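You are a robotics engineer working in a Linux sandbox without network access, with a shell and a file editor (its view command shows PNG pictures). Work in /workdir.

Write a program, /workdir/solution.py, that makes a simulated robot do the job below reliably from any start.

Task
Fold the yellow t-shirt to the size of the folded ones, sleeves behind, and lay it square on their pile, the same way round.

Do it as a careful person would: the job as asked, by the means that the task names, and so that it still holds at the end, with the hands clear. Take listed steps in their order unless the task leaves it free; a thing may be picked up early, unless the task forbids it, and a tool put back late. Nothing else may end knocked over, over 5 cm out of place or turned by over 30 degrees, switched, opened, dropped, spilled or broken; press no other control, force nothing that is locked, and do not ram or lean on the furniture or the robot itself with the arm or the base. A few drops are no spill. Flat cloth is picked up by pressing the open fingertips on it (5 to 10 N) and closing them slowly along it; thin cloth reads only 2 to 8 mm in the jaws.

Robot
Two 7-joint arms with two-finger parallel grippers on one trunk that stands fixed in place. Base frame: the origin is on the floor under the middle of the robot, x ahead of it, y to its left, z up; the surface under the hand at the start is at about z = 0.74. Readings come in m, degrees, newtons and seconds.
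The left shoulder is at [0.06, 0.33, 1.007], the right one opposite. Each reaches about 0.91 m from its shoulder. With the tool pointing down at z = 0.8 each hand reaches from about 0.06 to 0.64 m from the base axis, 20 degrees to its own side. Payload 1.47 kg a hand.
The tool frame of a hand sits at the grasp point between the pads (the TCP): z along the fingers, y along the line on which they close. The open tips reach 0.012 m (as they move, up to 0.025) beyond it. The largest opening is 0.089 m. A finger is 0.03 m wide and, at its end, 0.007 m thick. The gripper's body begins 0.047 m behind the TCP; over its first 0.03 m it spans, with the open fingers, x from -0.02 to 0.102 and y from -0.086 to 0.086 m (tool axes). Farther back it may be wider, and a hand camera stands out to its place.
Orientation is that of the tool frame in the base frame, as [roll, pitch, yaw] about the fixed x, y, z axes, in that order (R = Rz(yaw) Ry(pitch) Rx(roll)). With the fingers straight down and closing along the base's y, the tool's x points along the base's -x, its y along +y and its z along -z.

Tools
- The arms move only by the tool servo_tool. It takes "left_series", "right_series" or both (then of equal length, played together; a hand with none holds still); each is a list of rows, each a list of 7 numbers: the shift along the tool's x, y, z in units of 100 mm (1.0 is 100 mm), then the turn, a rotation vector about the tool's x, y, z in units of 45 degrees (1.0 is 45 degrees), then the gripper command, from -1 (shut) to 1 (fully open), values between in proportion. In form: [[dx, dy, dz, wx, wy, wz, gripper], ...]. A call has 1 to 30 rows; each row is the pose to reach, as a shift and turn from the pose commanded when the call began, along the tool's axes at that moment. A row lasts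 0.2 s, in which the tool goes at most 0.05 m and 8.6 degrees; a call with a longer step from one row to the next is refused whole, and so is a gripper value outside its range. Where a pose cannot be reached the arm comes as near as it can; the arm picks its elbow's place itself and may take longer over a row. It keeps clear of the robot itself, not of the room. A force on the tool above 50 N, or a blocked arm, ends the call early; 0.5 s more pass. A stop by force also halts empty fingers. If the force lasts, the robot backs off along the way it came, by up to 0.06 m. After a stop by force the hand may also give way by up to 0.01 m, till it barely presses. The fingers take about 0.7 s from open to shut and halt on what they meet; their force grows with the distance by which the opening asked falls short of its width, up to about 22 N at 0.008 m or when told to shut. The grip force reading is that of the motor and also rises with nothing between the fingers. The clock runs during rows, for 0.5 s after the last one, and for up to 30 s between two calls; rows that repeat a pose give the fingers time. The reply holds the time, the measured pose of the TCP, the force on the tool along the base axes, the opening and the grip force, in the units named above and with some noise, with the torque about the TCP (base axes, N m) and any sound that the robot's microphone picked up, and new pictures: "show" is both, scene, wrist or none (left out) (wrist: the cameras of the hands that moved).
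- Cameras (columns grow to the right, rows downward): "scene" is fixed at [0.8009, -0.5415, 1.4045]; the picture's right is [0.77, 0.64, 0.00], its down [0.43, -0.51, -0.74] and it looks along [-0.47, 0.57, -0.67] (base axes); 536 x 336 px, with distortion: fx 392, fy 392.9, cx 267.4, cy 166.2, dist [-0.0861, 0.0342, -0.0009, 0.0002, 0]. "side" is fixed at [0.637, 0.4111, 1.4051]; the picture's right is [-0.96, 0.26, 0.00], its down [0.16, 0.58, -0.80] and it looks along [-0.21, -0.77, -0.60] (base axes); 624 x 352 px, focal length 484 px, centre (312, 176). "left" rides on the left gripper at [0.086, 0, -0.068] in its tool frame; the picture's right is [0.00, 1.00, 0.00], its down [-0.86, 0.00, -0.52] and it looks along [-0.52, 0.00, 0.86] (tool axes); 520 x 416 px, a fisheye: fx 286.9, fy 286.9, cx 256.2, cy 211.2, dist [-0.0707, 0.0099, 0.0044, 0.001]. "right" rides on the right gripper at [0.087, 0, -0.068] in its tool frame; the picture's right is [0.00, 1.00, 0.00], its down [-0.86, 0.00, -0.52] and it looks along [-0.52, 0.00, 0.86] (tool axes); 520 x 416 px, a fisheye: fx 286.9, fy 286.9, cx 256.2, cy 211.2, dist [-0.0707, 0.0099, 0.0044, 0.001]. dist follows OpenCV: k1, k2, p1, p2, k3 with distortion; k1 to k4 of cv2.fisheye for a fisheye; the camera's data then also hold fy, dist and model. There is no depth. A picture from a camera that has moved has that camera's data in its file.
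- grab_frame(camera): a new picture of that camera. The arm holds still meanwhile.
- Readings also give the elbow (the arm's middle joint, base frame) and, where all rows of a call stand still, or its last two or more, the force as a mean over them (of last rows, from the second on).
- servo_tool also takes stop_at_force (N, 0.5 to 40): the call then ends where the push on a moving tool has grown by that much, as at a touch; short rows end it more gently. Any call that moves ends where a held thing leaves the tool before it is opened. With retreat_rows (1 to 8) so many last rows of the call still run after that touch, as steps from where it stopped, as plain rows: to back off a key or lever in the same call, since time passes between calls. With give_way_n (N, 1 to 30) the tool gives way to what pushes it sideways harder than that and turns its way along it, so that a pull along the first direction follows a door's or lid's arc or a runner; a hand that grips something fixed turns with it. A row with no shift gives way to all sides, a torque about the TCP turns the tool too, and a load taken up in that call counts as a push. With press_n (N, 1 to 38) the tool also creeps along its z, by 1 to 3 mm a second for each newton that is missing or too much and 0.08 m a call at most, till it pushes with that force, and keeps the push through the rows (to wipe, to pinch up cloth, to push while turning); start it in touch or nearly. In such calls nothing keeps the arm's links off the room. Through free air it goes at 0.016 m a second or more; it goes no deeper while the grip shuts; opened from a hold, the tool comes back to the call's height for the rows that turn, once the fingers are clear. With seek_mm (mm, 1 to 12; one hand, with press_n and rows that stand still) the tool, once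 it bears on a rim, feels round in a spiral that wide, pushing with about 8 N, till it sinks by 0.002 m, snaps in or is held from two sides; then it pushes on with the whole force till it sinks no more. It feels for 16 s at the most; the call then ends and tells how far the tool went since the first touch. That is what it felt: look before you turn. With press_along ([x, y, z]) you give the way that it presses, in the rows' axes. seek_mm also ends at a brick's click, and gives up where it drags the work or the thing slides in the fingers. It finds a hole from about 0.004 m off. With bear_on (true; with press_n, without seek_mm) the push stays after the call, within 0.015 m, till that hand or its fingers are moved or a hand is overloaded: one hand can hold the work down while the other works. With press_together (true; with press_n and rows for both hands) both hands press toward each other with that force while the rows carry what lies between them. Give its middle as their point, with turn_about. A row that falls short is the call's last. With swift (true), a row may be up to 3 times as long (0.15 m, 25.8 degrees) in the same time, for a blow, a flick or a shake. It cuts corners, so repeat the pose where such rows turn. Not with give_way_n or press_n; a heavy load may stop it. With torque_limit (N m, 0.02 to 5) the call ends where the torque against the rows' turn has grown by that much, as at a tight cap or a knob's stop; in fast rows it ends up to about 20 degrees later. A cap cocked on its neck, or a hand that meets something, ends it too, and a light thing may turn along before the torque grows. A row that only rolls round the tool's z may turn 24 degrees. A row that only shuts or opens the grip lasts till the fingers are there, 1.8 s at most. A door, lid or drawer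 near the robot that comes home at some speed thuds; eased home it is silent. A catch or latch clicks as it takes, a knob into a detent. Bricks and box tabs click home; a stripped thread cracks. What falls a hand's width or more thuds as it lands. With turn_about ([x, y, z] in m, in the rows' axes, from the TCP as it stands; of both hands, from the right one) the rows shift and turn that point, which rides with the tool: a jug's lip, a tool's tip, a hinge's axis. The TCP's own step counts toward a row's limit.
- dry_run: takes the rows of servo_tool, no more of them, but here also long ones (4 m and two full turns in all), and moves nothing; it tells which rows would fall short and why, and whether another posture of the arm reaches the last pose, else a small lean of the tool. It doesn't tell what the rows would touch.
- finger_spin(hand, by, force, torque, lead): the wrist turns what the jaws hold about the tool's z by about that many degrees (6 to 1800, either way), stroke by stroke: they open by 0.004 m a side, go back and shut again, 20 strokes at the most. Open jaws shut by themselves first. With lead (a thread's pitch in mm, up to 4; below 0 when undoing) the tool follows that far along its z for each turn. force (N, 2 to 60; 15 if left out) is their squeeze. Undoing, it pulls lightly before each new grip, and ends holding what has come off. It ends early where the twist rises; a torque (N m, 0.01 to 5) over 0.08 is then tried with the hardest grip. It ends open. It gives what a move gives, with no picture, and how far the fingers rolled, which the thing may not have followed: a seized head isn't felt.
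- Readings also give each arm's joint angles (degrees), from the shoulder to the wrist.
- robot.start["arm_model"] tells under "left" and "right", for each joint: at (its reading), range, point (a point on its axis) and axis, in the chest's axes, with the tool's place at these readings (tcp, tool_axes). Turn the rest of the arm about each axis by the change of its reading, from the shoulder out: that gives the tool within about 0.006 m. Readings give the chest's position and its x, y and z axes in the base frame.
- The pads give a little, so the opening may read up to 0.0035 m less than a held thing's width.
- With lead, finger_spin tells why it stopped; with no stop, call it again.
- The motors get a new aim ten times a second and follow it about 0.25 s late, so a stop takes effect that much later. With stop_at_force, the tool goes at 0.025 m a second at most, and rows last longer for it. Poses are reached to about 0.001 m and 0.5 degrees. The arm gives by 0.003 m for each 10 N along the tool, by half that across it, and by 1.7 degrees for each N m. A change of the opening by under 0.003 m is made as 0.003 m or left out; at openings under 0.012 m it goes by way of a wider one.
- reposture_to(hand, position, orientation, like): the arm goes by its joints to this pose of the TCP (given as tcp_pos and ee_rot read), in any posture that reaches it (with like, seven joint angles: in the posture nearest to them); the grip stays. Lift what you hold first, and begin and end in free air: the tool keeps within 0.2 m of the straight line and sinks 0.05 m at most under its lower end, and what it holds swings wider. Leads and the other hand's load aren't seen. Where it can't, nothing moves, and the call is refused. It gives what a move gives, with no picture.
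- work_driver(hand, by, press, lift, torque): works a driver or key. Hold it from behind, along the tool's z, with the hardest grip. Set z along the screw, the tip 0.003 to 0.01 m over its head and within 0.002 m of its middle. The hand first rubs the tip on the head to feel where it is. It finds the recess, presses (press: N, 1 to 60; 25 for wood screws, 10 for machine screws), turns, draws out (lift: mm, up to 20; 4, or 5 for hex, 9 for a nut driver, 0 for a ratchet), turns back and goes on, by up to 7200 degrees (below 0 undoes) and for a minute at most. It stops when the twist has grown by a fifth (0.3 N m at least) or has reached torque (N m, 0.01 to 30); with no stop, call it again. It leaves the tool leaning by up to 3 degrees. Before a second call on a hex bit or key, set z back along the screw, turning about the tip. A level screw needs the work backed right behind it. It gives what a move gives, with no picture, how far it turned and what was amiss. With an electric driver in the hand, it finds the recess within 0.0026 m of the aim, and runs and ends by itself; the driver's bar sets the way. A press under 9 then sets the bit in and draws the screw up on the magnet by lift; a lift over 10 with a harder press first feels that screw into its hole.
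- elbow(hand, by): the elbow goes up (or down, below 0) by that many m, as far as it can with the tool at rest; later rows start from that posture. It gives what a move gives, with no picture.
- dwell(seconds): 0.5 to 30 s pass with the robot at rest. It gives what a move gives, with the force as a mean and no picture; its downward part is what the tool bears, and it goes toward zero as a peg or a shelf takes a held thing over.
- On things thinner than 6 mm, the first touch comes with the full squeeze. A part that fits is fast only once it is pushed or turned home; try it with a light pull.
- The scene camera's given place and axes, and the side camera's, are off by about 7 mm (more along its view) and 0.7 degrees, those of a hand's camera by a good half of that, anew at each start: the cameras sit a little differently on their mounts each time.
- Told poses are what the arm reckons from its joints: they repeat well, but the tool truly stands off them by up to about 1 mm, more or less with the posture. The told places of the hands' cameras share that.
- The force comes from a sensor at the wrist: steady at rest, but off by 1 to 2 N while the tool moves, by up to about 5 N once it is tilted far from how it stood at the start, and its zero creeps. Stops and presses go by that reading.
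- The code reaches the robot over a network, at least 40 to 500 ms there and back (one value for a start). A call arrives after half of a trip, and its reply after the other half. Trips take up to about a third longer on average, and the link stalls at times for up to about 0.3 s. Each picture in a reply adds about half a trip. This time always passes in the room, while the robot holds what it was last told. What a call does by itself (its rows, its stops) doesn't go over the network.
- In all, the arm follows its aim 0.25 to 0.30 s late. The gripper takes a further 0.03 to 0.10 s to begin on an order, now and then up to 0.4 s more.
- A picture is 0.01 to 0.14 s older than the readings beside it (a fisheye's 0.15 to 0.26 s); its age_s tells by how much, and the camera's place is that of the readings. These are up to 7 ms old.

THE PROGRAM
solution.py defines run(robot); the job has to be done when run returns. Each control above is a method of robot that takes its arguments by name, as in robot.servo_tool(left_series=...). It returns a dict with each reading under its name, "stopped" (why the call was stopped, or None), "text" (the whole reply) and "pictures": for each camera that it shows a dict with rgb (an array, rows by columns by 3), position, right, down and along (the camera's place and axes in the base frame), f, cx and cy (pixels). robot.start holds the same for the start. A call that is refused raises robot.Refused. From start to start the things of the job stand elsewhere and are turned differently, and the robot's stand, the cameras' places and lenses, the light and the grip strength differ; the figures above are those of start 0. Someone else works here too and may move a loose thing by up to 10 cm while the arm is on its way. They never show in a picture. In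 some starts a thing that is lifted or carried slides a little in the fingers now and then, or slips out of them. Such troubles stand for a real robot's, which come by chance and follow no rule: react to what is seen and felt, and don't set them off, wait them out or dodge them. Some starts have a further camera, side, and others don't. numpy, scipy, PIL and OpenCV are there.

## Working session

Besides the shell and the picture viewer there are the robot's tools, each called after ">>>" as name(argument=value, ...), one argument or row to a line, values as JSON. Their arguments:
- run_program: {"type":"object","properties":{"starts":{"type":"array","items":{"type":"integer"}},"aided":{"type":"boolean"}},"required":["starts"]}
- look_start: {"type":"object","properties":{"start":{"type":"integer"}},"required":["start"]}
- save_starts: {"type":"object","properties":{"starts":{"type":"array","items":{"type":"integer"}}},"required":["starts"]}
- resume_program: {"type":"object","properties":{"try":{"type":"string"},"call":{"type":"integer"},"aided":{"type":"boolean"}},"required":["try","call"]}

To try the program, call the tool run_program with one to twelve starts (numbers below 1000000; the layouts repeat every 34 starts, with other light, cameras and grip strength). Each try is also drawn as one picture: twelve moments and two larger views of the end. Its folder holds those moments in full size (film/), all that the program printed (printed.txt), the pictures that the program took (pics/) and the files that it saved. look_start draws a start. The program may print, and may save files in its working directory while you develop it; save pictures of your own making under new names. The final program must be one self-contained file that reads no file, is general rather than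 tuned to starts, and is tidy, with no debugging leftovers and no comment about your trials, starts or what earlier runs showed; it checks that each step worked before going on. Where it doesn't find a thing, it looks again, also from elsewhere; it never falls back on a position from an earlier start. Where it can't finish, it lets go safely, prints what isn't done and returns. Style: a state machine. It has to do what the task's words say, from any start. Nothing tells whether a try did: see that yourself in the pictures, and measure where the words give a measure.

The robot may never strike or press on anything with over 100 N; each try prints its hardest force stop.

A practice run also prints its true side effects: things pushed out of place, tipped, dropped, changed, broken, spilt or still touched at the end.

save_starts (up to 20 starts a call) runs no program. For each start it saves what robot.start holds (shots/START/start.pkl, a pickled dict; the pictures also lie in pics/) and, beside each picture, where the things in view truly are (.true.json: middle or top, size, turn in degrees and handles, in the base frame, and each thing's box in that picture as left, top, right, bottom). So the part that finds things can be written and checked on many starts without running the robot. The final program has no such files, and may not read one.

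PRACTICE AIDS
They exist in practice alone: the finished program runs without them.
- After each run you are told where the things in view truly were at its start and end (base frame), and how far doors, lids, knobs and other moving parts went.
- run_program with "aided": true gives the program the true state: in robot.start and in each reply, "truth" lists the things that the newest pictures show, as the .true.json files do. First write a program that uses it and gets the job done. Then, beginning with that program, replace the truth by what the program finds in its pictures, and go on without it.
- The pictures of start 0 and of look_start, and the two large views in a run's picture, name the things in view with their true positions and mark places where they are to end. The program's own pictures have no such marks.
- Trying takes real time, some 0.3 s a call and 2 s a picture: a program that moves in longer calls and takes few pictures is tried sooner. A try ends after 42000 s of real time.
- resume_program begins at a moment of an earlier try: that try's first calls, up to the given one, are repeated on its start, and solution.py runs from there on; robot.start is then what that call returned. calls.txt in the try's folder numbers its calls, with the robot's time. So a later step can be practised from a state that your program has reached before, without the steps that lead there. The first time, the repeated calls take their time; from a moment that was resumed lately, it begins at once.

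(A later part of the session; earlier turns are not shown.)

```bash
cd /workdir && cat job.py
```

```text
from vision import *
from dev import print

P = dict(press=4.5, shares=(.1, .22, .36, .52, .68, .84, 1), side_bias=-0.004, side_drop=0.014, relax=0.008, flat=0.8,
         hem_depth=0.032, hem_inset=0.022, carry_depth=0.03, carry_tilt=6, beyond=0.03, end_lean=25, swing=0.55, above=0.03, meet=0.5)

# ---------------------------------------------------------------- handling cloth

HAND_OUTLINE = np.array([[x, side * y, z] for side in (1, -1)
                         for x, y, z in ((0.115, 0.025, -0.068), (0.05, 0.07, -0.06), (-0.03, 0.07, -0.06), (-0.04, 0.04, -0.2))])
HOVER, HANG = 0.10, 0.44
GIVE = 0.0003
ONE_LAYER = 0.001


class Trouble(Exception):
    """A step did not work."""


class Grip:
    """A pinch: the fingertips come down at `inner` and `outer` and meet at that share of the way between them.
    With a tilt, the inner finger stays higher, on top of the cloth."""

    def __init__(self, inner, outer, meet=0.0, tilt=0.0, z=TABLE, drawback=0.0):
        self.inner, self.outer, self.tilt, self.z, self.drawback = inner, outer, tilt, z, drawback
        self.spot = inner + meet * (outer - inner)
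        self.inward, self.width = unit(inner - outer), float(np.linalg.norm(inner - outer))

    def poses(self, hand, splay=(0.0, 0.0)):
        """The open hand on the cloth, either way round and as upright as the arm's range allows, each with its drawback."""
        found = []
        for side in (90, -90):
            yaw = own_yaw(hand, self.spot, heading(self.inward) + side)
            along = direction(yaw)
            leans = [(abs(rock - along @ splay) + 2 * max(0, abs(rock) - 16) + max(2 * tilt, -6 * tilt), rock, tilt)
                     for rock in range(-40, 21, 2) for tilt in range(-12, 13, 2)]
            for cost, rock, tilt in sorted(leans):
                pose = self.shut(Pose((0, 0, 0), yaw, along * rock + self.inward * (self.tilt + tilt)), 0)
                if in_range(hand, pose):
                    found.append((cost + self.drawback + twist(hand, pose.p, yaw), pose))
                    break
        return found

    def shut(self, pose, share):
        """The hand when it has shut by that share."""
        tip = at(self.inner + share * (self.spot - self.inner), self.z)
        return fingers_at(tip, pose.yaw, pose.lean, self.width * (1 - share), np.sign(pose.R[:2, 1] @ self.inward))


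def corner_grip(tip, inward, angle):
    """Across a corner, where it is about as wide as the open fingers."""
    spot = tip + inward * np.clip(0.029 / np.tan(np.radians(angle / 2)), 0.014, 0.03)
    return Grip(spot + 0.025 * normal(inward), spot - 0.025 * normal(inward), meet=P["meet"])


def edge_grip(cloth, place, inward, depth, width, **details):
    """Over the cloth's edge where the line through `place` along `inward` meets it."""
    frame = Frame(place, heading(inward))
    line = np.arange(-0.08, 0.08, 0.001)
    inside = cloth.depth(frame.place(np.stack(np.meshgrid(line, np.linspace(-0.012, 0.012, 7)), axis=-1))) > 0
    if not inside.any():
        raise Trouble("there is no cloth where its edge should be")
    edges = line[np.argmax(inside[inside.any(axis=1)], axis=1)]
    inner = np.median(edges) + depth
    return Grip(frame.place([inner, 0]), frame.place([max(min(inner - width, edges.min() - 0.008), inner - OPEN), 0]), **details)


def end_grips(cloth, frame, side, inset, depth, turns, **details):
    """Grips over the cloth's end that lies against `u`, so far in from its corner on that side: straight, or turned towards the side."""
    points = frame.local(cloth.cells) * [1, side]
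    points = points[(points[:, 0] < 0.07) & (points[:, 1] > 0.04)]
    if not len(points):
        raise Trouble("a corner of the shirt is not there")
    corner = points[np.argmax(points[:, 1] - points[:, 0])]
    edge = points[np.abs(points[:, 0] - corner[0] - 0.015) < 0.006, 1].max(initial=corner[1])
    place = frame.place([corner[0] + 0.015, side * (edge - inset)])
    return [edge_grip(cloth, place, direction(frame.angle - side * turn), depth, depth + 0.018, drawback=0.5 * abs(turn), **details) for turn in turns]


def leaving(hand, pose, way, width):
    """The way on which a hand opens and draws off the cloth, along `way` and then up."""
    if pose is None:
        return [None]
    tip = pose.tip + at(way * width / 2, -0.013 * abs(pose.R[2, 0]))
    steps = ((0.0, 0.0), (0.012, 0.005), (0.025, 0.035), (0.025, HOVER))
    return [reaching(hand, tip + at(way * shift, rise), pose.yaw, pose.lean, width) for shift, rise in steps]


class Hands(Arms):
    """Looks, pinches and lets go with the hands."""

    def __init__(self, robot):
        super().__init__(robot)
        self.mount = {hand: mount_error(robot.start["pictures"][hand]) for hand in HANDS}
        self.table_colour = {}

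    def go(self, ways, *args, **options):
        if not self.move(ways, *args, **options):
            raise Trouble(self.reply["stopped"] or "a hand did not arrive")

    def travel(self, poses, **options):
        """Empty hands go quickly to these poses; a hand without one goes out of the way."""
        ways = {h: poses.get(h) or parked(h) for h in HANDS if h in poses or np.linalg.norm(self.pose[h].p - PARK[h]) > 0.05}
        if ways:
            self.go(ways, 0.12, 20, swift=True, **options)

    def unwind(self, hands):
        for hand in hands:
            self.reposture(hand, parked(hand))

    def picture(self, hand):
        """The picture that came with the last move, with the camera's place put right."""
        picture = {key: np.array(value) for key, value in self.reply["pictures"][hand].items()}
        picture["position"] = picture["position"] + self.mount[hand] @ [picture["right"], picture["down"]]
        picture["table colour"] = self.table_colour.setdefault(hand, table_colour(picture))
        return picture

    def look(self, eyes, tilt):
        """Pictures from the hands' cameras at these places, looking down and a little towards the robot."""
        self.travel({h: camera_pose(h, eye, 180, tilt) for h, eye in eyes.items()}, hold=2, show="wrist")
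        pictures = [self.picture(h) for h in eyes]
        self.unwind(filter(self.wound_up, HANDS))
        return pictures

    def look_at(self, hand, place, height, aside=0.0):
        """A picture from that height over a place, which shows clear of the fingers."""
        eye = np.array([max(place[0], 0.42), place[1] + aside, place[2] + height])
        while True:
            tilt = 19 + np.degrees(np.arctan2(eye[0] - place[0], eye[2] - place[2]))
            if stretch(hand, camera_pose(hand, eye, 180, tilt)) < ARM_RANGE[1]:
                return self.look({hand: eye}, tilt)[0]
            eye = eye + 0.01 * unit(SHOULDER[hand] - eye)

    def can(self, pinches, ways):
        """Whether the hands can come down for these pinches and then follow these ways, an idle hand out of the way."""
        return not self.blocked({h: [pinches[h][1].moved([0, 0, HOVER]), pinches[h][1]] + ways[h] if h in pinches else [parked(h)] for h in HANDS})

    def pinch(self, pinches, cloth):
        """Presses the open fingertips on the cloth and shuts them along it. A pinch is a grip and the hand's pose for it."""
        poses = {h: pose for h, (_, pose) in pinches.items()}
        print("pinch", {h: (g.spot.round(3).tolist(), round(heading(g.inward)), round(q.yaw), round(q.lean @ direction(q.yaw)), round(q.lean @ g.inward)) for h, (g, q) in pinches.items()})
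        self.travel({h: pose.moved([0, 0, HOVER]) for h, pose in poses.items()}, hold=1, show="wrist")
        if not all(cloth.still_there(self.picture(h), grip.spot) for h, (grip, _) in pinches.items()):
            raise Trouble("the shirt has been moved")
        free = {h: self.force(h)[2] for h in poses}
        self.go({h: [pose.moved([0, 0, 0.012]), pose] for h, pose in poses.items()}, [0.045, 0.007], show="wrist")
        sink = dict.fromkeys(poses, 0.0)
        for _ in range(5):
            push = {h: self.force(h)[2] - free[h] for h in poses}
            for h in poses:
                sink[h] += 0.002 if push[h] < 1.5 else GIVE * (np.clip(push[h], P["press"], 1.6 * P["press"]) - push[h])
            if min(push.values()) >= 1.5:
                break
            self.go({h: pose.moved([0, 0, -sink[h]]) for h, pose in poses.items()})
        else:
            raise Trouble("the fingers do not feel the table")
        self.go({h: [grip.shut(pose, share).moved([0, 0, -sink[h]]) for share in P["shares"]] for h, (grip, pose) in pinches.items()}, show="wrist")
        self.expect_hold(pinches, "the pinch caught no cloth")

    def holding(self):
        return [h for h in HANDS if self.pose[h].width < 0.005 and self.width(h) > ONE_LAYER]

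    def expect_hold(self, hands, complaint="the shirt slipped from the fingers"):
        if set(hands) - set(self.holding()):
            raise Trouble(complaint)

    def let_go(self, away, width):
        """Opens the hands and draws them off the cloth, each along its direction."""
        if not self.move({h: leaving(h, self.pose[h], way, width) for h, way in away.items()}):
            self.clear()

    def clear(self):
        """Opens the hands wherever they are and lifts them clear of the cloth."""
        for hand in HANDS:
            if self.pose[hand].p[2] < TABLE + 0.2 or self.pose[hand].width < 0.005:
                pose = self.pose[hand].but(width=max(self.pose[hand].width, 0.04))
                raised = reaching(hand, at(pose.tip, max(pose.tip[2], TABLE + 0.2)), pose.yaw, pose.lean, pose.width)
                self.move({hand: [pose.moved([0, 0, 0.004]), raised or pose.moved([0, 0, 0.05])]})


# ---------------------------------------------------------------- the job

class Job:
    """Each state looks, does one step of the job and names the state that comes next."""

    def __init__(self, robot):
        self.hands = Hands(robot)
        self.table = self.pile = self.pile_size = self.pile_height = None
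        self.cloth = self.shirt_at = self.hem = self.body = None
        self.front_up = self.just_turned = False
        self.last_corners = []

    # -- looking

    def look_round(self):
        """Pictures of the whole table, from four places."""
        return [picture for y in (0.32, 0.15)
                for picture in self.hands.look({"left": at((0.5, y), TABLE + 0.55), "right": at((0.5, -y), TABLE + 0.55)}, 10)]

    def find_shirt(self, height=0.5, z=TABLE + 0.004):
        """Looks at the shirt from above, again and from elsewhere until the whole of it is in view."""
        for aside in (0.0, 0.0, 0.05, -0.05):
            hand = "left" if self.shirt_at[1] > 0 else "right"
            self.cloth = View(self.hands.look_at(hand, at(self.shirt_at, z), height, aside), z, self.shirt_at).shirt()
            if self.cloth and not self.cloth.cut_off:
                self.shirt_at = self.cloth.centre
                return self.cloth
            height += 0.06
            self.shirt_at = self.cloth.centre if self.cloth else find_on_table(self.look_round())[0]
            if self.shirt_at is None:
                break
        raise Unfinished("the yellow shirt is not in view")

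    def find_pile(self, near):
        """Measures the top of the pile from two sides; the print on it gives its height."""
        pictures = [self.hands.look_at("left", at(near, TABLE), 0.48, aside) for aside in (0.09, -0.09)]

        def tops(z):
            found = [View(picture, z, near, 0.3).pile_top() for picture in pictures]
            if not all(top and not top.cut_off for top in found):
                raise Trouble("the pile is not wholly in view")
            return found

        levels = TABLE + np.array([0.04, 0.08])
        gaps = [np.subtract(*(top.print_cells[:, 1].mean() for top in tops(z))) for z in levels]
        self.pile_height = np.polyfit(gaps, levels, 1)[1]
        frames, sizes = zip(*map(fit_folded, tops(self.pile_height)))
        self.pile = Frame(np.mean([f.origin for f in frames], axis=0), heading(sum(f.u for f in frames)))
        self.pile_size = np.mean(sizes, axis=0) + 0.004
        print("pile", self.pile.origin.round(4), round(self.pile.angle, 1), self.pile_size.round(4), round(self.pile_height, 4))

    # -- choosing places and grips

    def place_for(self, outline, angles, nearest, drawback):
        """The frame in which cloth of that outline has room on the table, no nearer to the robot than that, with the least drawback.
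        Turned towards the robot, it is drawn nearer as far as the hands need to reach the corners at its origin."""
        rim, rated = np.vstack([along_outline(outline * [1, share], 0.02) for share in (1, 0.4)]), []
        for angle, y in itertools.product(angles, np.arange(-0.5, 0.3, 0.01)):
            frame = Frame((nearest - Frame((0, 0), angle).place(rim)[:, 0].min(), y), angle)
            beyond_reach = max(np.linalg.norm(frame.place([0.03, v]) - SHOULDER[h][:2]) - 0.74 for h, v in zip(HANDS, (-0.075, 0.075)))
            drawn = max(0.0, 1.15 * beyond_reach) if frame.u[0] < -0.8 else 0.0
            frame = Frame(frame.origin - [drawn, 0], angle)
            room = min(self.table.room(frame.place(rim)), self.pile.outside(frame.place(rim), self.pile_size).min() + 0.035)
            overhang = max(0.0, self.table.edge + 0.015 - nearest + drawn)
            rated.append((100 * max(0.0, 0.1 - room) ** 2 + 50 * max(0.0, 0.055 - room) + 100 * overhang ** 2 + drawback(frame), frame))
        return min(rated, key=lambda r: r[0])[1]

    def place_to_spread(self, width):
        """Where the shirt can be laid down from two holds that far apart."""
        side = width / 2 + 0.025
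        outline = np.array([[0, side], [0.1, side], [0.3, 0.15], [0.3, -0.15], [0.1, -side], [0, -side]])
        return self.place_for(outline, [0], max(self.table.edge + 0.045, 0.29), lambda frame: abs(frame.origin[1]))

    def place_to_turn(self):
        """Where the hem can be laid down so that either hand reaches either of its corners."""
        outline = np.array([[-0.02, 0.16], [0.36, 0.17], [0.36, -0.17], [-0.02, -0.16]])
        return self.place_for(outline, range(-105, -84, 5), max(self.table.edge + 0.03, 0.31),
                              lambda frame: abs(frame.origin[1]) + 0.004 * abs(frame.angle + 90 - 100 * frame.origin[1]))

    def place_to_fold(self):
        """Where the shirt can lie flat with its collar towards the robot."""
        return self.place_for(SHIRT, range(165, 200, 5), max(self.table.edge + 0.02, 0.28),
                              lambda frame: abs(frame.place([0.15, 0])[1]) + 0.005 * abs(frame.angle - 180))

    def pinches(self, hand, grips, splay=(0.0, 0.0)):
        """The ways for that hand to take one of these grips, each with its drawback; things close by count as one."""
        found = []
        for grip in grips:
            for drawback, pose in grip.poses(hand, splay):
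                room = self.table.room((pose.p + HAND_OUTLINE @ pose.R.T)[:, :2])
                found.append((drawback + 4000 * max(0.0, 0.04 - room), grip, pose))
< truncated lines 272-296 >
... height, gap) for u, height in
                    ((travel, HANG), (0.8 * travel, 0.8 * travel + 0.008), (0.4 * travel, 0.4 * travel + 0.01), (0.015, 0.025), (0.0, 0.012))]

        options = []
        for drawback, pinches in self.pairs(grips):
            yaws = {h: pose.yaw + wrap(heading(-SIDE[h] * line) - heading(across[h])) for h, (_, pose) in pinches.items()}
            drawback += sum(twist(h, place.origin + SIDE[h] * line * 0.15, yaws[h]) for h in HANDS)
            options += [(drawback + 300 * (travels[0] - travel), travel, pinches, yaws) for travel in travels]
        for _, travel, pinches, yaws in sorted(options, key=lambda option: option[0])[:30]:
            raised = {h: reaching(h, at(grip.spot, TABLE + 0.2), pose.yaw, pose.lean) for h, (grip, pose) in pinches.items()}
            ways = joined(raised, hold(yaws, travel, HANG, gap), *laying(yaws, travel, wide))
            if hands.can(pinches, {h: way + leaving(h, way[-1], -place.u, 0.03)[2:] for h, way in ways.items()}):
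                break
        else:
            raise Trouble("the arms cannot take the shirt up by these corners")
        print("lay", place.origin.round(3), place.angle, travel, {h: round(yaws[h]) for h in HANDS})
        hands.pinch(pinches, self.cloth)
        self.shirt_at = place.place([0.2, 0])
        hands.go(joined(raised, hold(yaws, travel, HANG, gap)))
        wider = (hold(yaws, travel, HANG, g) for g in np.arange(gap + 0.02, 0.56, 0.02))
        wider = list(itertools.takewhile(lambda station: all(station.values()), wider))
        hands.move(joined(*wider), 0.021, stop_at_force=2.0, show="both")
        hands.expect_hold(HANDS)
        gap = np.linalg.norm(hands.pose["left"].tip - hands.pose["right"].tip) - P["relax"]
        print("taut", round(gap + P["relax"], 3))
        place = place_for(gap)
        self.shirt_at = place.place([0.2, 0])
        hands.go(joined(*laying(yaws, travel, gap)), 0.04)
        hands.let_go({h: SIDE[h] * line if pinches[h][0].inward @ across[h] > 0.8 else -place.u for h in HANDS}, 0.03)

    def arc(self, hand, grip, pose, goal, drop, lean):
        """The way of a pinch in an arc over to `goal`, where it ends low, mirrored and leaning back towards the fold."""
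        way, radius = unit(goal - grip.spot), np.linalg.norm(goal - grip.spot) / 2
        turn = 2 * wrap(heading(way) - heading(grip.inward))
        poses = []
        for angle in np.linspace(0, np.pi, 9)[1:]:
            share = (1 - np.cos(angle)) / 2
            height = drop * angle / np.pi + 0.75 * radius * abs(np.sin(angle)) ** 0.8
            tilt = pose.lean - way * share * (pose.lean @ way + lean)
            poses.append(reaching(hand, at(grip.spot + way * 2 * radius * share, TABLE + height), pose.yaw + turn * share, tilt))
        return poses

    def fold(self, choices, goal, drop):
        """Makes a fold with the first of these choices of pinches that the arms can follow; `goal` gives the place to which a spot folds."""
        hands = self.hands
        for pinches, lean in itertools.product(choices[:12], (22, 0)):
            arcs = {h: self.arc(h, grip, pose, goal(grip.spot), drop, lean) for h, (grip, pose) in pinches.items()}
            away = {h: unit(goal(grip.spot) - grip.spot) for h, (grip, _) in pinches.items()}
            if hands.can(pinches, {h: arc + leaving(h, arc[-1], away[h], 0.025)[2:] for h, arc in arcs.items()}):
                break
        else:
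            raise Trouble("the arms cannot make this fold")
        print("fold", lean)
        hands.pinch(pinches, self.cloth)
        hands.go(arcs, 0.04)
        hands.let_go(away, 0.025)

    def put_on_pile(self, grips, length, depth):
        """Lifts the packet by its fold, takes it out to the pile's collar end and draws it back over the pile.
        Where the hands do not reach that far they go faster, so that it swings out beyond them."""
        hands, pile, top = self.hands, self.pile, self.pile_height
        free, end, wanted = length - depth, 0.7 * depth - self.pile_size[0] / 2, self.pile_size[0] / 2 + P["beyond"]
        high = free + P["above"]

        def hold(pinches, u, height, lean=0.0):
            span = pinches["left"][0].spot - pinches["right"][0].spot
            turn = wrap(heading(pile.v) - heading(span))
            return {h: reaching(h, at(pile.place([u, SIDE[h] * np.linalg.norm(span) / 2]), top + height), pose.yaw + turn,
                                pile.u * lean - SIDE[h] * pile.v * 10) for h, (_, pose) in pinches.items()}

        for (_, pinches), lean in itertools.product(sorted(self.pairs(grips, 10), key=lambda pair: pair[0])[:6], (P["end_lean"], 5)):
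            far = next((u for u in np.arange(wanted, end, -0.005) if all(hold(pinches, u, high).values())), end)
            lift = [{h: reaching(h, at(grip.spot + grip.inward * u, z), pose.yaw, pose.lean) for h, (grip, pose) in pinches.items()}
                    for u, z in ((0.005, TABLE + 0.04), (0.05, TABLE + 0.13), (0.1, top + high + 0.02))]
            lift.append(hold(pinches, far - 0.16, high))
            lay = [hold(pinches, far - back, high) for back in (0.08, 0.03, 0.0)]
            lay += [hold(pinches, far + share * (end + 0.02 - far), high + share * (0.025 - high), lean * share) for share in (0.25, 0.5, 1)]
            lay.append(hold(pinches, end, 0.012, lean))
            if hands.can(pinches, {h: way + leaving(h, way[-1], -pile.u, 0.04)[2:] for h, way in joined(*lift, *lay).items()}):
                break
        else:
            raise Trouble("the arms cannot carry the packet to the pile")
        step = min(0.03 + P["swing"] * (wanted - far), 0.12)
        print("carry", round(far, 3), round(step, 3), lean, lay[2]["right"].lean.round(), lay[-1]["right"].lean.round())
        hands.pinch(pinches, self.cloth)
        hands.go(joined(*lift), 0.035, hold=2, show="both")
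        hands.expect_hold(HANDS)
        self.shirt_at = pile.origin
        hands.go(joined(*lay), step, 22, swift=True, show="both")
        hands.let_go(dict.fromkeys(HANDS, -pile.u), 0.04)

    def lower(self):
        """Lays down, drawn out lengthwise, whatever still hangs from a hand, and clears the hands."""
        hands = self.hands
        held = [h for h in hands.holding() if hands.pose[h].p[2] > TABLE + 0.12]
        if len(held) == 1:
            hand, other = held[0], HANDS[held[0] == "left"]
            place, yaw = self.place_to_spread(0.45), hands.pose[hand].yaw
            hands.move({other: parked(other)})
            way = [reaching(hand, at(place.place([0.15, SIDE[hand] * v]), TABLE + height), yaw) for v, height in ((-0.2, 0.5), (0, 0.25), (0.2, 0.02))]
            self.shirt_at = place.place([0.15, 0])
            hands.move({hand: way})
        elif held:
            hands.move({h: reaching(h, at(hands.pose[h].tip, TABLE + 0.1), hands.pose[h].yaw) or hands.pose[h] for h in held})
        hands.clear()

    # -- states

    def survey(self):
        """Finds the table, the shirt and the pile."""
        self.hands.unwind(HANDS)
        pictures = self.look_round()
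        self.shirt_at, pile_at = find_on_table(pictures)
        if self.shirt_at is None or pile_at is None:
            raise Trouble("the shirt or the pile is not in view")
        self.find_pile(pile_at)
        self.table = Table(pictures, self.pile, self.pile_size)
        print("edge", self.table.edge)
        return "assess"

    def assess(self):
        """Tells from the way the shirt lies what it needs next."""
        cloth = self.find_shirt()
        self.body, fit = fit_flat_shirt(cloth, self.table.edge)
        self.front_up = cloth.shows_print and not self.just_turned
        self.hem = self.body if fit > 0.72 else find_hem(cloth)
        print("assess fit", round(fit, 2), self.body.origin.round(3), round(self.body.angle), "print", cloth.shows_print, "hem", self.hem and (self.hem.origin.round(3), round(self.hem.angle)), "area", round(cloth.area, 4))
        if fit > P["flat"] and not cloth.shows_print and self.body.u[0] < -0.85:
            return "fold_side"
        return "lay_by_hem" if self.hem else "spread"

    def spread(self):
        """Opens a heap out by the two corners that lie farthest apart."""
        def worth(pair):
            again = all(any(np.linalg.norm(tip - last) < 0.05 for last in self.last_corners) for tip, _, _ in pair)
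            return np.linalg.norm(pair[0][0] - pair[1][0]) - again

        pairs = list(itertools.combinations(self.cloth.corners(), 2))
        if not pairs:
            raise Trouble("the heap shows no two corners")
        pair = sorted(max(pairs, key=worth), key=lambda corner: -corner[0][1])
        self.last_corners, self.just_turned = [tip for tip, _, _ in pair], False
        self.hang_and_lay({h: [corner_grip(*corner)] for h, corner in zip(HANDS, pair)},
                          {h: corner[1] for h, corner in zip(HANDS, pair)}, self.place_to_spread, (0.42, 0.37))
        self.last_corners = [self.hands.pose[h].tip[:2] + [0.03, 0] for h in HANDS]
        return "assess"

    def lay_by_hem(self):
        """Hangs the shirt by its hem and lays it on its front, collar towards the robot.
        Where that would cross the arms, it is first laid down sideways, so that the hands can change corners."""
        hem, side = self.hem, 1 if self.front_up else -1
        turning = side * hem.v[1] < -0.3
        if turning:
            side, place, travels = -side, self.place_to_turn(), (0.3, 0.25, 0.2, 0.15)
        else:
            place, travels = self.place_to_fold(), (0.435, 0.41)
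        grips = {h: end_grips(self.cloth, hem, side * SIDE[h], 0.012, 0.026, (0, 25, 50), tilt=4) for h in HANDS}
        self.hang_and_lay(grips, {h: -side * SIDE[h] * hem.v for h in HANDS}, lambda _: Frame(place.place([0.015, 0]), place.angle), travels)
        self.just_turned = turning
        return "assess"

    def flap(self, side, start, end):
        """The grip on what sticks out beyond the pile's width on that side and stretch of the body; None if nothing does."""
        body, half = self.body, self.pile_size[1] / 2
        points = body.local(self.cloth.outline) * [1, side]
        points = points[(start < points[:, 0]) & (points[:, 0] < end)]
        out = points[:, 1].max(initial=0)
        if out < half + 0.022:
            return None
        stations = points[points[:, 1] > max(half, out - 0.025), 0]
        station = stations.min() + 0.02 if start < 0 else np.median(stations)
        print("flap", side, round(station, 3), round(out, 3))
        return edge_grip(self.cloth, body.place([station, side * out]), -side * body.v, 0.022, 0.036, tilt=3)

    def collar_end(self):
        """How far the shirt reaches along its body; what hangs over the table's edge is not seen at its full length."""
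        seen = self.cloth.box(self.body)[1][0]
        return seen if self.body.place([SHIRT_LENGTH, 0])[0] > self.table.edge else max(seen, SHIRT_LENGTH + 0.005)

    def fold_side(self):
        """Folds a side with its sleeve over onto the back, to the pile's width."""
        body, half = self.body, self.pile_size[1] / 2
        low, high = self.find_shirt().box(body)
        print("strip", low.round(3), high.round(3))
        if not (abs(low[0]) < 0.04 and low[1] < 0.03 - half and high[1] > half - 0.03 and abs(self.collar_end() - SHIRT_LENGTH) < 0.035):
            return "assess"
        for side, stretch in itertools.product((-1, 1), ((ARMPIT - 0.02, SHIRT_LENGTH), (-0.04, 0.07), (0.07, ARMPIT - 0.02))):
            grip = self.flap(side, *stretch)
            if grip:
                break
        else:
            return "fold_hem"
        choices = sorted(((drawback + 100 * np.linalg.norm(pose.p - SHOULDER[h]), {h: (grip, pose)})
                          for h in HANDS for drawback, _, pose in self.pinches(h, [grip])), key=lambda choice: choice[0])
        line = side * (half + P["side_bias"])
        self.fold([pinches for _, pinches in choices], lambda spot: body.place(body.local(spot) * [1, -1] + [0, 2 * line]), P["side_drop"])
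        return "fold_side"

    def fold_hem(self):
        """Folds the hem up to the collar, to the pile's length."""
        body = self.body
        low, high = self.cloth.box(body)
        line = self.collar_end() - self.pile_size[0] - 0.003
        grips = {h: end_grips(self.cloth, body, -SIDE[h], P["hem_inset"], P["hem_depth"], (0, 15, 30), tilt=4) for h in HANDS}
        shift = (low[1] + high[1]) / 2 - np.mean([body.local(grips[h][0].spot)[1] for h in HANDS])
        choices = [pinches for _, pinches in sorted(self.pairs(grips, 10), key=lambda pair: pair[0])]
        self.fold(choices, lambda spot: body.place(body.local(spot) * [-1, 1] + [2 * line, shift]), 0.022)
        self.shirt_at = body.place([line + self.pile_size[0] / 2, 0])
        return "carry"

    def carry(self):
        """Takes the packet by its fold and lays it on the pile, which brings its front up."""
        self.find_pile(self.pile.origin)
        low, high = self.find_shirt(0.35, TABLE + 0.012).box(self.body)
        size = np.array([self.collar_end(), high[1]]) - low
        print("packet", size.round(3), low.round(3), high.round(3))
        if np.abs(size - self.pile_size).max() > 0.04:
            return "assess"
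        fold, depth = Frame(self.body.place([low[0], (low[1] + high[1]) / 2]), self.body.angle), P["carry_depth"]
        self.put_on_pile({h: end_grips(self.cloth, fold, -SIDE[h], 0.022, depth, [0], tilt=P["carry_tilt"]) for h in HANDS}, size[0], depth)
        return "check"

    def check(self):
        """Measures the shirt against the pile."""
        cloth = self.find_shirt(0.33, self.pile_height + 0.015)
        low, high = cloth.box(self.pile)
        print("result", (low + self.pile_size / 2).round(3), (high - self.pile_size / 2).round(3), cloth.shows_print and (round(wrap(fit_folded(cloth)[0].angle - self.pile.angle), 1), fit_folded(cloth)[1].round(3)))
        self.hands.travel({}, show="both")
        return None


class Unfinished(Exception):
    """The job cannot be finished."""


TRIES = {"survey": 3, "assess": 20, "spread": 6, "lay_by_hem": 8, "fold_side": 16, "fold_hem": 4, "carry": 4, "check": 4}
AFTER_TROUBLE = {"spread": "assess", "lay_by_hem": "assess", "fold_hem": "fold_side"}


def run(robot):
    job, state, visits = Job(robot), "survey", dict.fromkeys(TRIES, 0)
    try:
        while state:
            visits[state] += 1
            if visits[state] > TRIES[state]:
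                raise Unfinished(f"the step {state} did not work")
            print("STATE", state)
            try:
                state = getattr(job, state)()
            except (Trouble, robot.Refused) as trouble:
                print(f"TROUBLE {state}: {trouble}")
                job.lower()
                state = AFTER_TROUBLE.get(state, state)
    except Unfinished as reason:
        job.lower()
        print(f"The shirt is not folded on the pile: {reason}.")
```

```bash
cd /workdir && cat dev.py tools/drv.py tools/mock.py tools/mockall.sh tools/brief.sh
```

```text
"development helpers: logging wrapper and truth access"
import time,os,json,builtins,numpy as np
def print(*a,**k):
    with open("log.txt","a") as o: builtins.print(*a,file=o)
class TimeUp(Exception):pass
class Logged:
    def __init__(s,robot,limit=1e9):
        s.limit=limit
        s.r=robot;s.start=robot.start;s.Refused=robot.Refused;s.t0=time.time();s.n=0;s.truth={};s.eat(robot.start)
    def eat(s,r):
        for t in r.get('truth') or []: s.truth[t['name']]=t
    @property
    def shirt(s): return s.truth['yellow t-shirt']
    def __getattr__(s,name):
        def call(**k):
            if time.time()-s.t0>s.limit: raise TimeUp()
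            s.n+=1;r=getattr(s.r,name)(**k);s.eat(r)
            if name=='dry_run':
                if 'every row' not in r['text']: print(f'#{s.n} dry:',r['text'][:330],flush=True)
            elif name=='grab_frame': print(f'#{s.n} pic',k['camera'],flush=True)
            else:
                extra=[l for l in r['text'].split('\n') if not l.startswith(('clock','left_','right_','chest','left joints','right joints','truth'))]
                f=lambda v,d=3:'('+','.join(f'{x:.{d}f}' for x in v)+')'
                print(f"#{s.n} [{r['clock']:.1f}|{time.time()-s.t0:.0f}]",*[f"{h[0]}{f(r[h+'_tcp_pos'])} w{r[h+'_grip_width']*1000:.1f} F{f(r[h+'_contact_force'],1)} j{f(np.array(r[h+'_joint angles'])[[0,2,6]],0)}" for h in('left','right') if h+'_series' in k or name!='servo_tool'],*[e[:200] for e in extra],flush=True)
            if r.get('truth') and r.get('pictures'):
                for t in r['truth']:
                    if t['name'].startswith('yellow'):
                        with open('truth.jsonl','a') as o:o.write(json.dumps({'call':s.n,'clock':r.get('clock'),'cams':list(r['pictures']),**t})+'\n')
            return r
        return call
def start_number():
    return int(os.environ.get('MOCK_START') or os.getcwd().split('start')[-1].split('_')[0])

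def drive(run,robot,minutes):
    import traceback
    try: run(Logged(robot,minutes*60))
    except TimeUp: print('TIME UP')
    except Exception: print(traceback.format_exc())
import sys;sys.path.insert(0,'/workdir')
import job,dev
V={}
def run(robot):
    n=dev.start_number();job.P.update(V.get(n,{}));dev.print(V.get(n))
    dev.drive(job.run,robot,100)
"kinematic mock with a scripted, drawn cloth: checks row limits, reach, wrist range and the code paths"
import sys,os,pickle,json,numpy as np,runpy,cv2
sys.path.insert(0,'/workdir')
from scipy.spatial.transform import Rotation as Rot
import core,vision
from vision import Frame,SHIRT,along_outline,project,HANDS
SH=pickle.load(open('/workdir/tools/shapes.pkl','rb'))
EDGE={n:e for e,l in {.37:(0,6,9,19,24,27),.32:(2,4,12,13,26,28,32,33),.27:(5,7,10,16,23,25,29,30),.22:(1,3,8,11,14,15,17,18,20,21,22,31)}.items() for n in l}
rect=lambda a,b,c,d:np.array([[a,c],[b,c],[b,d],[a,d]])
circ=lambda c,r:np.array(c)+r*np.array([core.direction(a) for a in range(0,360,20)])
YEL,RED,TEAL,WOOD,DARK=(200,160,45),(205,70,50),(70,120,115),(165,135,108),(150,118,30)
class Refused(Exception):pass
class Mock:
    Refused=Refused
    def __init__(s,n):
        s.start=pickle.load(open(f'/workdir/shots/{n%34}/start.pkl','rb'));T={}
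        for c in s.start['pictures']:
            for t in json.load(open(f'/workdir/shots/{n%34}/pics/000_{c}.true.json'))['things']:T[t['name']]=t
        s.T=T;s.t=0;s.edge=EDGE[n%34];s.k=0
        for h in HANDS: s.start['pictures'][h]['rgb']=np.full((416,520,3),128,np.uint8)
        s.p={h:np.array(s.start[h+'_tcp_pos']) for h in HANDS};s.R={h:Rot.from_euler('xyz',s.start[h+'_ee_rot'],degrees=True).as_matrix() for h in HANDS}
        s.w={h:0.0888 for h in HANDS};s.yaw={h:0. for h in HANDS}
        sh=T['yellow t-shirt'];c=np.array(sh['centre'][:2]);s.fr=Frame(c,core.heading(np.array(sh['neck'][:2])-c));s.stage='heap';s.shape=SH['heap']
        t=T['folded teal t-shirt'];s.pile=Frame(t['centre'][:2],t['yaw']+90);s.stop=T.get('caddy stopper',{'centre':[0,-.7]})['centre'][1]
        s.grab={}
    def tip(s,h): return s.p[h]+s.R[h][:,2]*core.tip_length(s.w[h])
    def released(s,hs):
        tips=[s.tip(h)[:2] for h in hs]
        if len(hs)==2 and s.stage in('heap','s1','flat','turned') :
            mid=(tips[0]+tips[1])/2;f=Frame(mid,core.heading(tips[0]-tips[1])-90)
            if f.u@(s.top-mid)<0: f=Frame(mid,f.angle+180)
            if s.stage=='heap': s.fr,s.stage,s.shape=f,'s1',SH['s1']
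            elif f.u[0]>-.7: s.fr,s.stage,s.shape=Frame(f.place([-.015,0]),f.angle),'turned',np.array([[0,.156],[.2,.15],[.25,.18],[.31,.1],[.31,-.1],[.25,-.18],[.2,-.15],[0,-.156]])
            else: s.fr,s.stage,s.shape=Frame(f.place([-.015,0]),f.angle),'flat',along_outline(SHIRT,.005)
        elif len(hs)==2 and s.stage=='side': s.stage='packet';s.shape=rect(.21,.432,-.092,.092)
        elif s.stage in('flat','side'):
            u,v=s.fr.local(s.grab[hs[0]]);s.stage='side';m=(s.shape[:,1]*np.sign(v)>.092);s.shape[m,1]=np.sign(v)*.092
        else: s.stage='placed';s.fr=s.pile;s.shape=rect(-.11,.11,-.092,.092)
        s.grab={}
    def pic(s,c):
        if c not in HANDS: return s.start['pictures'][c]
        R=s.R[c];sn,cs=np.sin(np.radians(31.2)),np.cos(np.radians(31.2))
        p={**s.start['pictures'][c],'position':s.p[c]+R@core.CAMERA_AT,'right':R[:,1],'down':R@[-cs,0,-sn],'along':R@[-sn,0,cs]}
        im=np.full((416,520,3),60,np.uint8);e=s.edge
        def draw(xy,z,col):
            q=along_outline(xy,.004);u,v=project(p,np.c_[q,np.full(len(q),z)]);cv2.fillPoly(im,[np.int32(np.c_[u,v]*16)],col,cv2.LINE_AA,4)
        for y in np.arange(-1,.5,.1): draw(rect(e,e+.7,y,y+.11),.74,WOOD)
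        draw(rect(e+.42,e+.6,-1,s.stop+.205),.74,(200,200,210));draw(rect(e+.08,e+.3,-1,s.stop+.02),.74,(90,120,100))
        for z in(.745,.76,.78,.802): draw(s.pile.place(rect(-.108,.108,-.09,.09)),z,TEAL if z>.8 else (60,70,110))
        draw(s.pile.place(circ((-.05,0),.03)),.802,RED)
        z=.817 if s.stage=='placed' else .745
        draw(s.fr.place(s.shape),z,YEL)
        if s.stage=='s1': draw(s.fr.place(circ((.07,.02),.02)),z,RED);draw(s.fr.place(Frame(*SH['hem']).place(rect(.016,.019,-.12,.12))),z,DARK)
        if s.stage=='turned': draw(s.fr.place(rect(.016,.019,-.15,.15)),z,DARK)
        if s.stage=='placed': draw(s.fr.place(circ((-.05,0),.03)),z,RED)
        p['rgb']=im;s.k+=1
        if os.environ.get('MOCK_PICS'): cv2.imwrite(f'/tmp/mock/{s.k:03d}.png',im[...,::-1])
        return p
    def rd(s,h,p,R,yaw): return core.Pose.read({h+'_tcp_pos':p,h+'_ee_rot':Rot.from_matrix(R).as_euler('xyz',degrees=True)},h,yaw,0)
    def run(s,k,dry):
        ser={h:k[h+'_series'] for h in HANDS if k.get(h+'_series')}
        n=len(next(iter(ser.values())));assert all(len(v)==n for v in ser.values())
        if not 1<=n<=30: raise Refused('rows')
        m=3 if k.get('swift') else 1
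        P={h:[(s.p[h],s.R[h])]+[(s.p[h]+s.R[h]@np.array(r[:3])/10,s.R[h]@Rot.from_rotvec(np.array(r[3:6])*45,degrees=True).as_matrix()) for r in v] for h,v in ser.items()}
        for h,v in P.items():
            for a,b in zip(v,v[1:]):
                if not dry and(np.linalg.norm(a[0]-b[0])>0.05*m or np.degrees(Rot.from_matrix(a[1].T@b[1]).magnitude())>8.6*m): raise Refused('step')
        yaw=dict(s.yaw)
        for i in range(1,n+1):
            for h in P:
                q=s.rd(h,*P[h][i],yaw[h]);yaw[h]=q.yaw
                if not 0.14<core.stretch(h,q)<0.649: return f'{h} hand would fall short: row {i} stretch {core.stretch(h,q):.3f} {q.p}'
                if abs(q.yaw-core.middle_yaw(h,q.p))>185: return f'{h} hand would fall short: row {i} joint 7'
            if not dry:
                rel=[]
                for h in P:
                    w=max(0.006,(ser[h][i-1][6]+1)*0.0444);s.p[h],s.R[h]=P[h][i];s.yaw[h]=yaw[h]
                    if w>.0061 and h in s.grab and s.w[h]<.0061: rel.append(h)
                    if w<.0061<s.w[h]: s.grab[h]=s.tip(h)[:2]
                    s.w[h]=w
                if rel: s.released(rel)
                if s.grab and s.p['left'][2]>1.15: s.top=(s.p['left'][:2]+s.p['right'][:2])/2
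                s.t+=0.2
                if k.get('stop_at_force') and np.linalg.norm(s.tip('left')-s.tip('right'))>0.28: return 'stopped: the force on the tool changed'
    def force(s,h):
        R=s.R[h];low=s.tip(h)[2]-.013*abs(R[2,0])-(s.w[h]/2+.006)*abs(R[2,1]);floor=.7415
        return [0,0,float(np.clip((floor-low)*3000,0,60))]
    def reply(s,text='',stopped=None,cams=()):
        r={'text':text,'stopped':stopped,'clock':s.t,'pictures':{c:s.pic(c) for c in cams}}
        for h in HANDS: r.update({h+'_tcp_pos':list(s.p[h].round(4)),h+'_ee_rot':list(Rot.from_matrix(s.R[h]).as_euler('xyz',degrees=True).round(1)),h+'_grip_width':s.w[h],h+'_contact_force':s.force(h),h+'_grasp_force':0,h+'_joint angles':[0]*7})
        return r
    real=None
    def poses(s,k):
        W={}
        for h in HANDS:
            q=s.rd(h,s.p[h],s.R[h],s.yaw[h]);q.width=s.w[h];W[h]=[q]
            for r in k.get(h+'_series') or []:
                q=s.rd(h,s.p[h]+s.R[h]@np.array(r[:3])/10,s.R[h]@Rot.from_rotvec(np.array(r[3:6])*45,degrees=True).as_matrix(),q.yaw);q.width=(r[6]+1)*.0444;W[h].append(q)
        return W
    def ask(s,W):
        A=s.real;paths=A.fill(W,.4,100.)
        return A.robot.dry_run(**{h+'_series':A.rows(h,p[:30]) for h,p in paths.items()})['text']
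    def dry_run(s,**k):
        if s.real:
            try: t=s.ask({h:w[1:] for h,w in s.poses(k).items()})
            except s.real.robot.Refused as e: t='REFUSED fall short '+str(e)
            return {'text':t,'stopped':None}
        return {'text':s.run(k,True) or 'every row is in reach','stopped':None}
    def servo_tool(s,**k):
        if s.real and s.t>8 and not k.get('stop_at_force'):
            t=s.ask({h:[w[0]]+w[1::2]+w[-1:] for h,w in s.poses(k).items()})
            if 'fall short' in t: open('log.txt','a').write('MOVE '+t[:260]+'\n')
        t=s.run(k,False);s.t+=0.7
        return s.reply(t or '',t if t and t.startswith('stopped') else None,[h for h in HANDS if k.get(h+'_series')] if k.get('show') in('wrist','both') else [])
    def grab_frame(s,camera): return s.reply(cams=[camera])
    def reposture_to(s,hand,position,orientation,like=None):
        s.p[hand]=np.array(position);s.R[hand]=Rot.from_euler('xyz',orientation,degrees=True).as_matrix();s.t+=3
        s.yaw[hand]=s.rd(hand,s.p[hand],s.R[hand],core.middle_yaw(hand,position)).yaw;return s.reply()
    def dwell(s,seconds): s.t+=seconds;return s.reply()
if __name__=='__main__':
    os.makedirs('/tmp/mock',exist_ok=True);os.chdir('/tmp/mock');open('log.txt','w')
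    for n in sys.argv[1:]:
        os.environ['MOCK_START']=n;open('log.txt','a').write(f'=== start {n}\n');sys.modules.pop('job',None)
        m=Mock(int(n));runpy.run_path(os.environ.get('MOCK_FILE','/workdir/solution.py'))['run'](m);print(n,m.stage,round(m.t))
cd /workdir; python3 tools/mock.py ${@:-$(seq 0 33)} | tr '\n' ';'; echo; grep -E "===|TROUBLE|^lay|^carry|not folded|^fold|Error|File" /tmp/mock/log.txt | sed -e "s/'left'/L/;s/'right'/R/;s/\.0,/,/g;s/\.0\]/]/g;s/[(){}]//g;s/, /,/g" | sed -E "s/\[-?0\.[0-9]+,-?[0-9.]+\],?//g;s/-0([],])/0\1/g" | tr '\n' ' ' | sed 's/=== /\n/g' | cut -c1-420
# brief.sh RUN [starts]: one line per event
r=$1; shift
for d in $(if [ $# = 0 ]; then ls -d /workdir/runs/${r}_start*; else for n in $@; do echo /workdir/runs/${r}_start$n; done; fi); do echo "== ${d##*/} $(head -1 $d/log.txt | tr -d "' " | cut -c1-90)"; grep -E "^(assess|taut|TROUBLE|strip|packet|result|TIME|The shirt|Trace|[A-Za-z]*Error|note)" $d/log.txt | sed -e 's/array//g;s/  */ /g;s/\[ /[/g;s/ \]/]/g;s/0\./\./g;s/^assess fit/A/;s/ print / /;s/hem .*area/a/' | cut -c1-125 | tr '\n' '|'; echo; done
```

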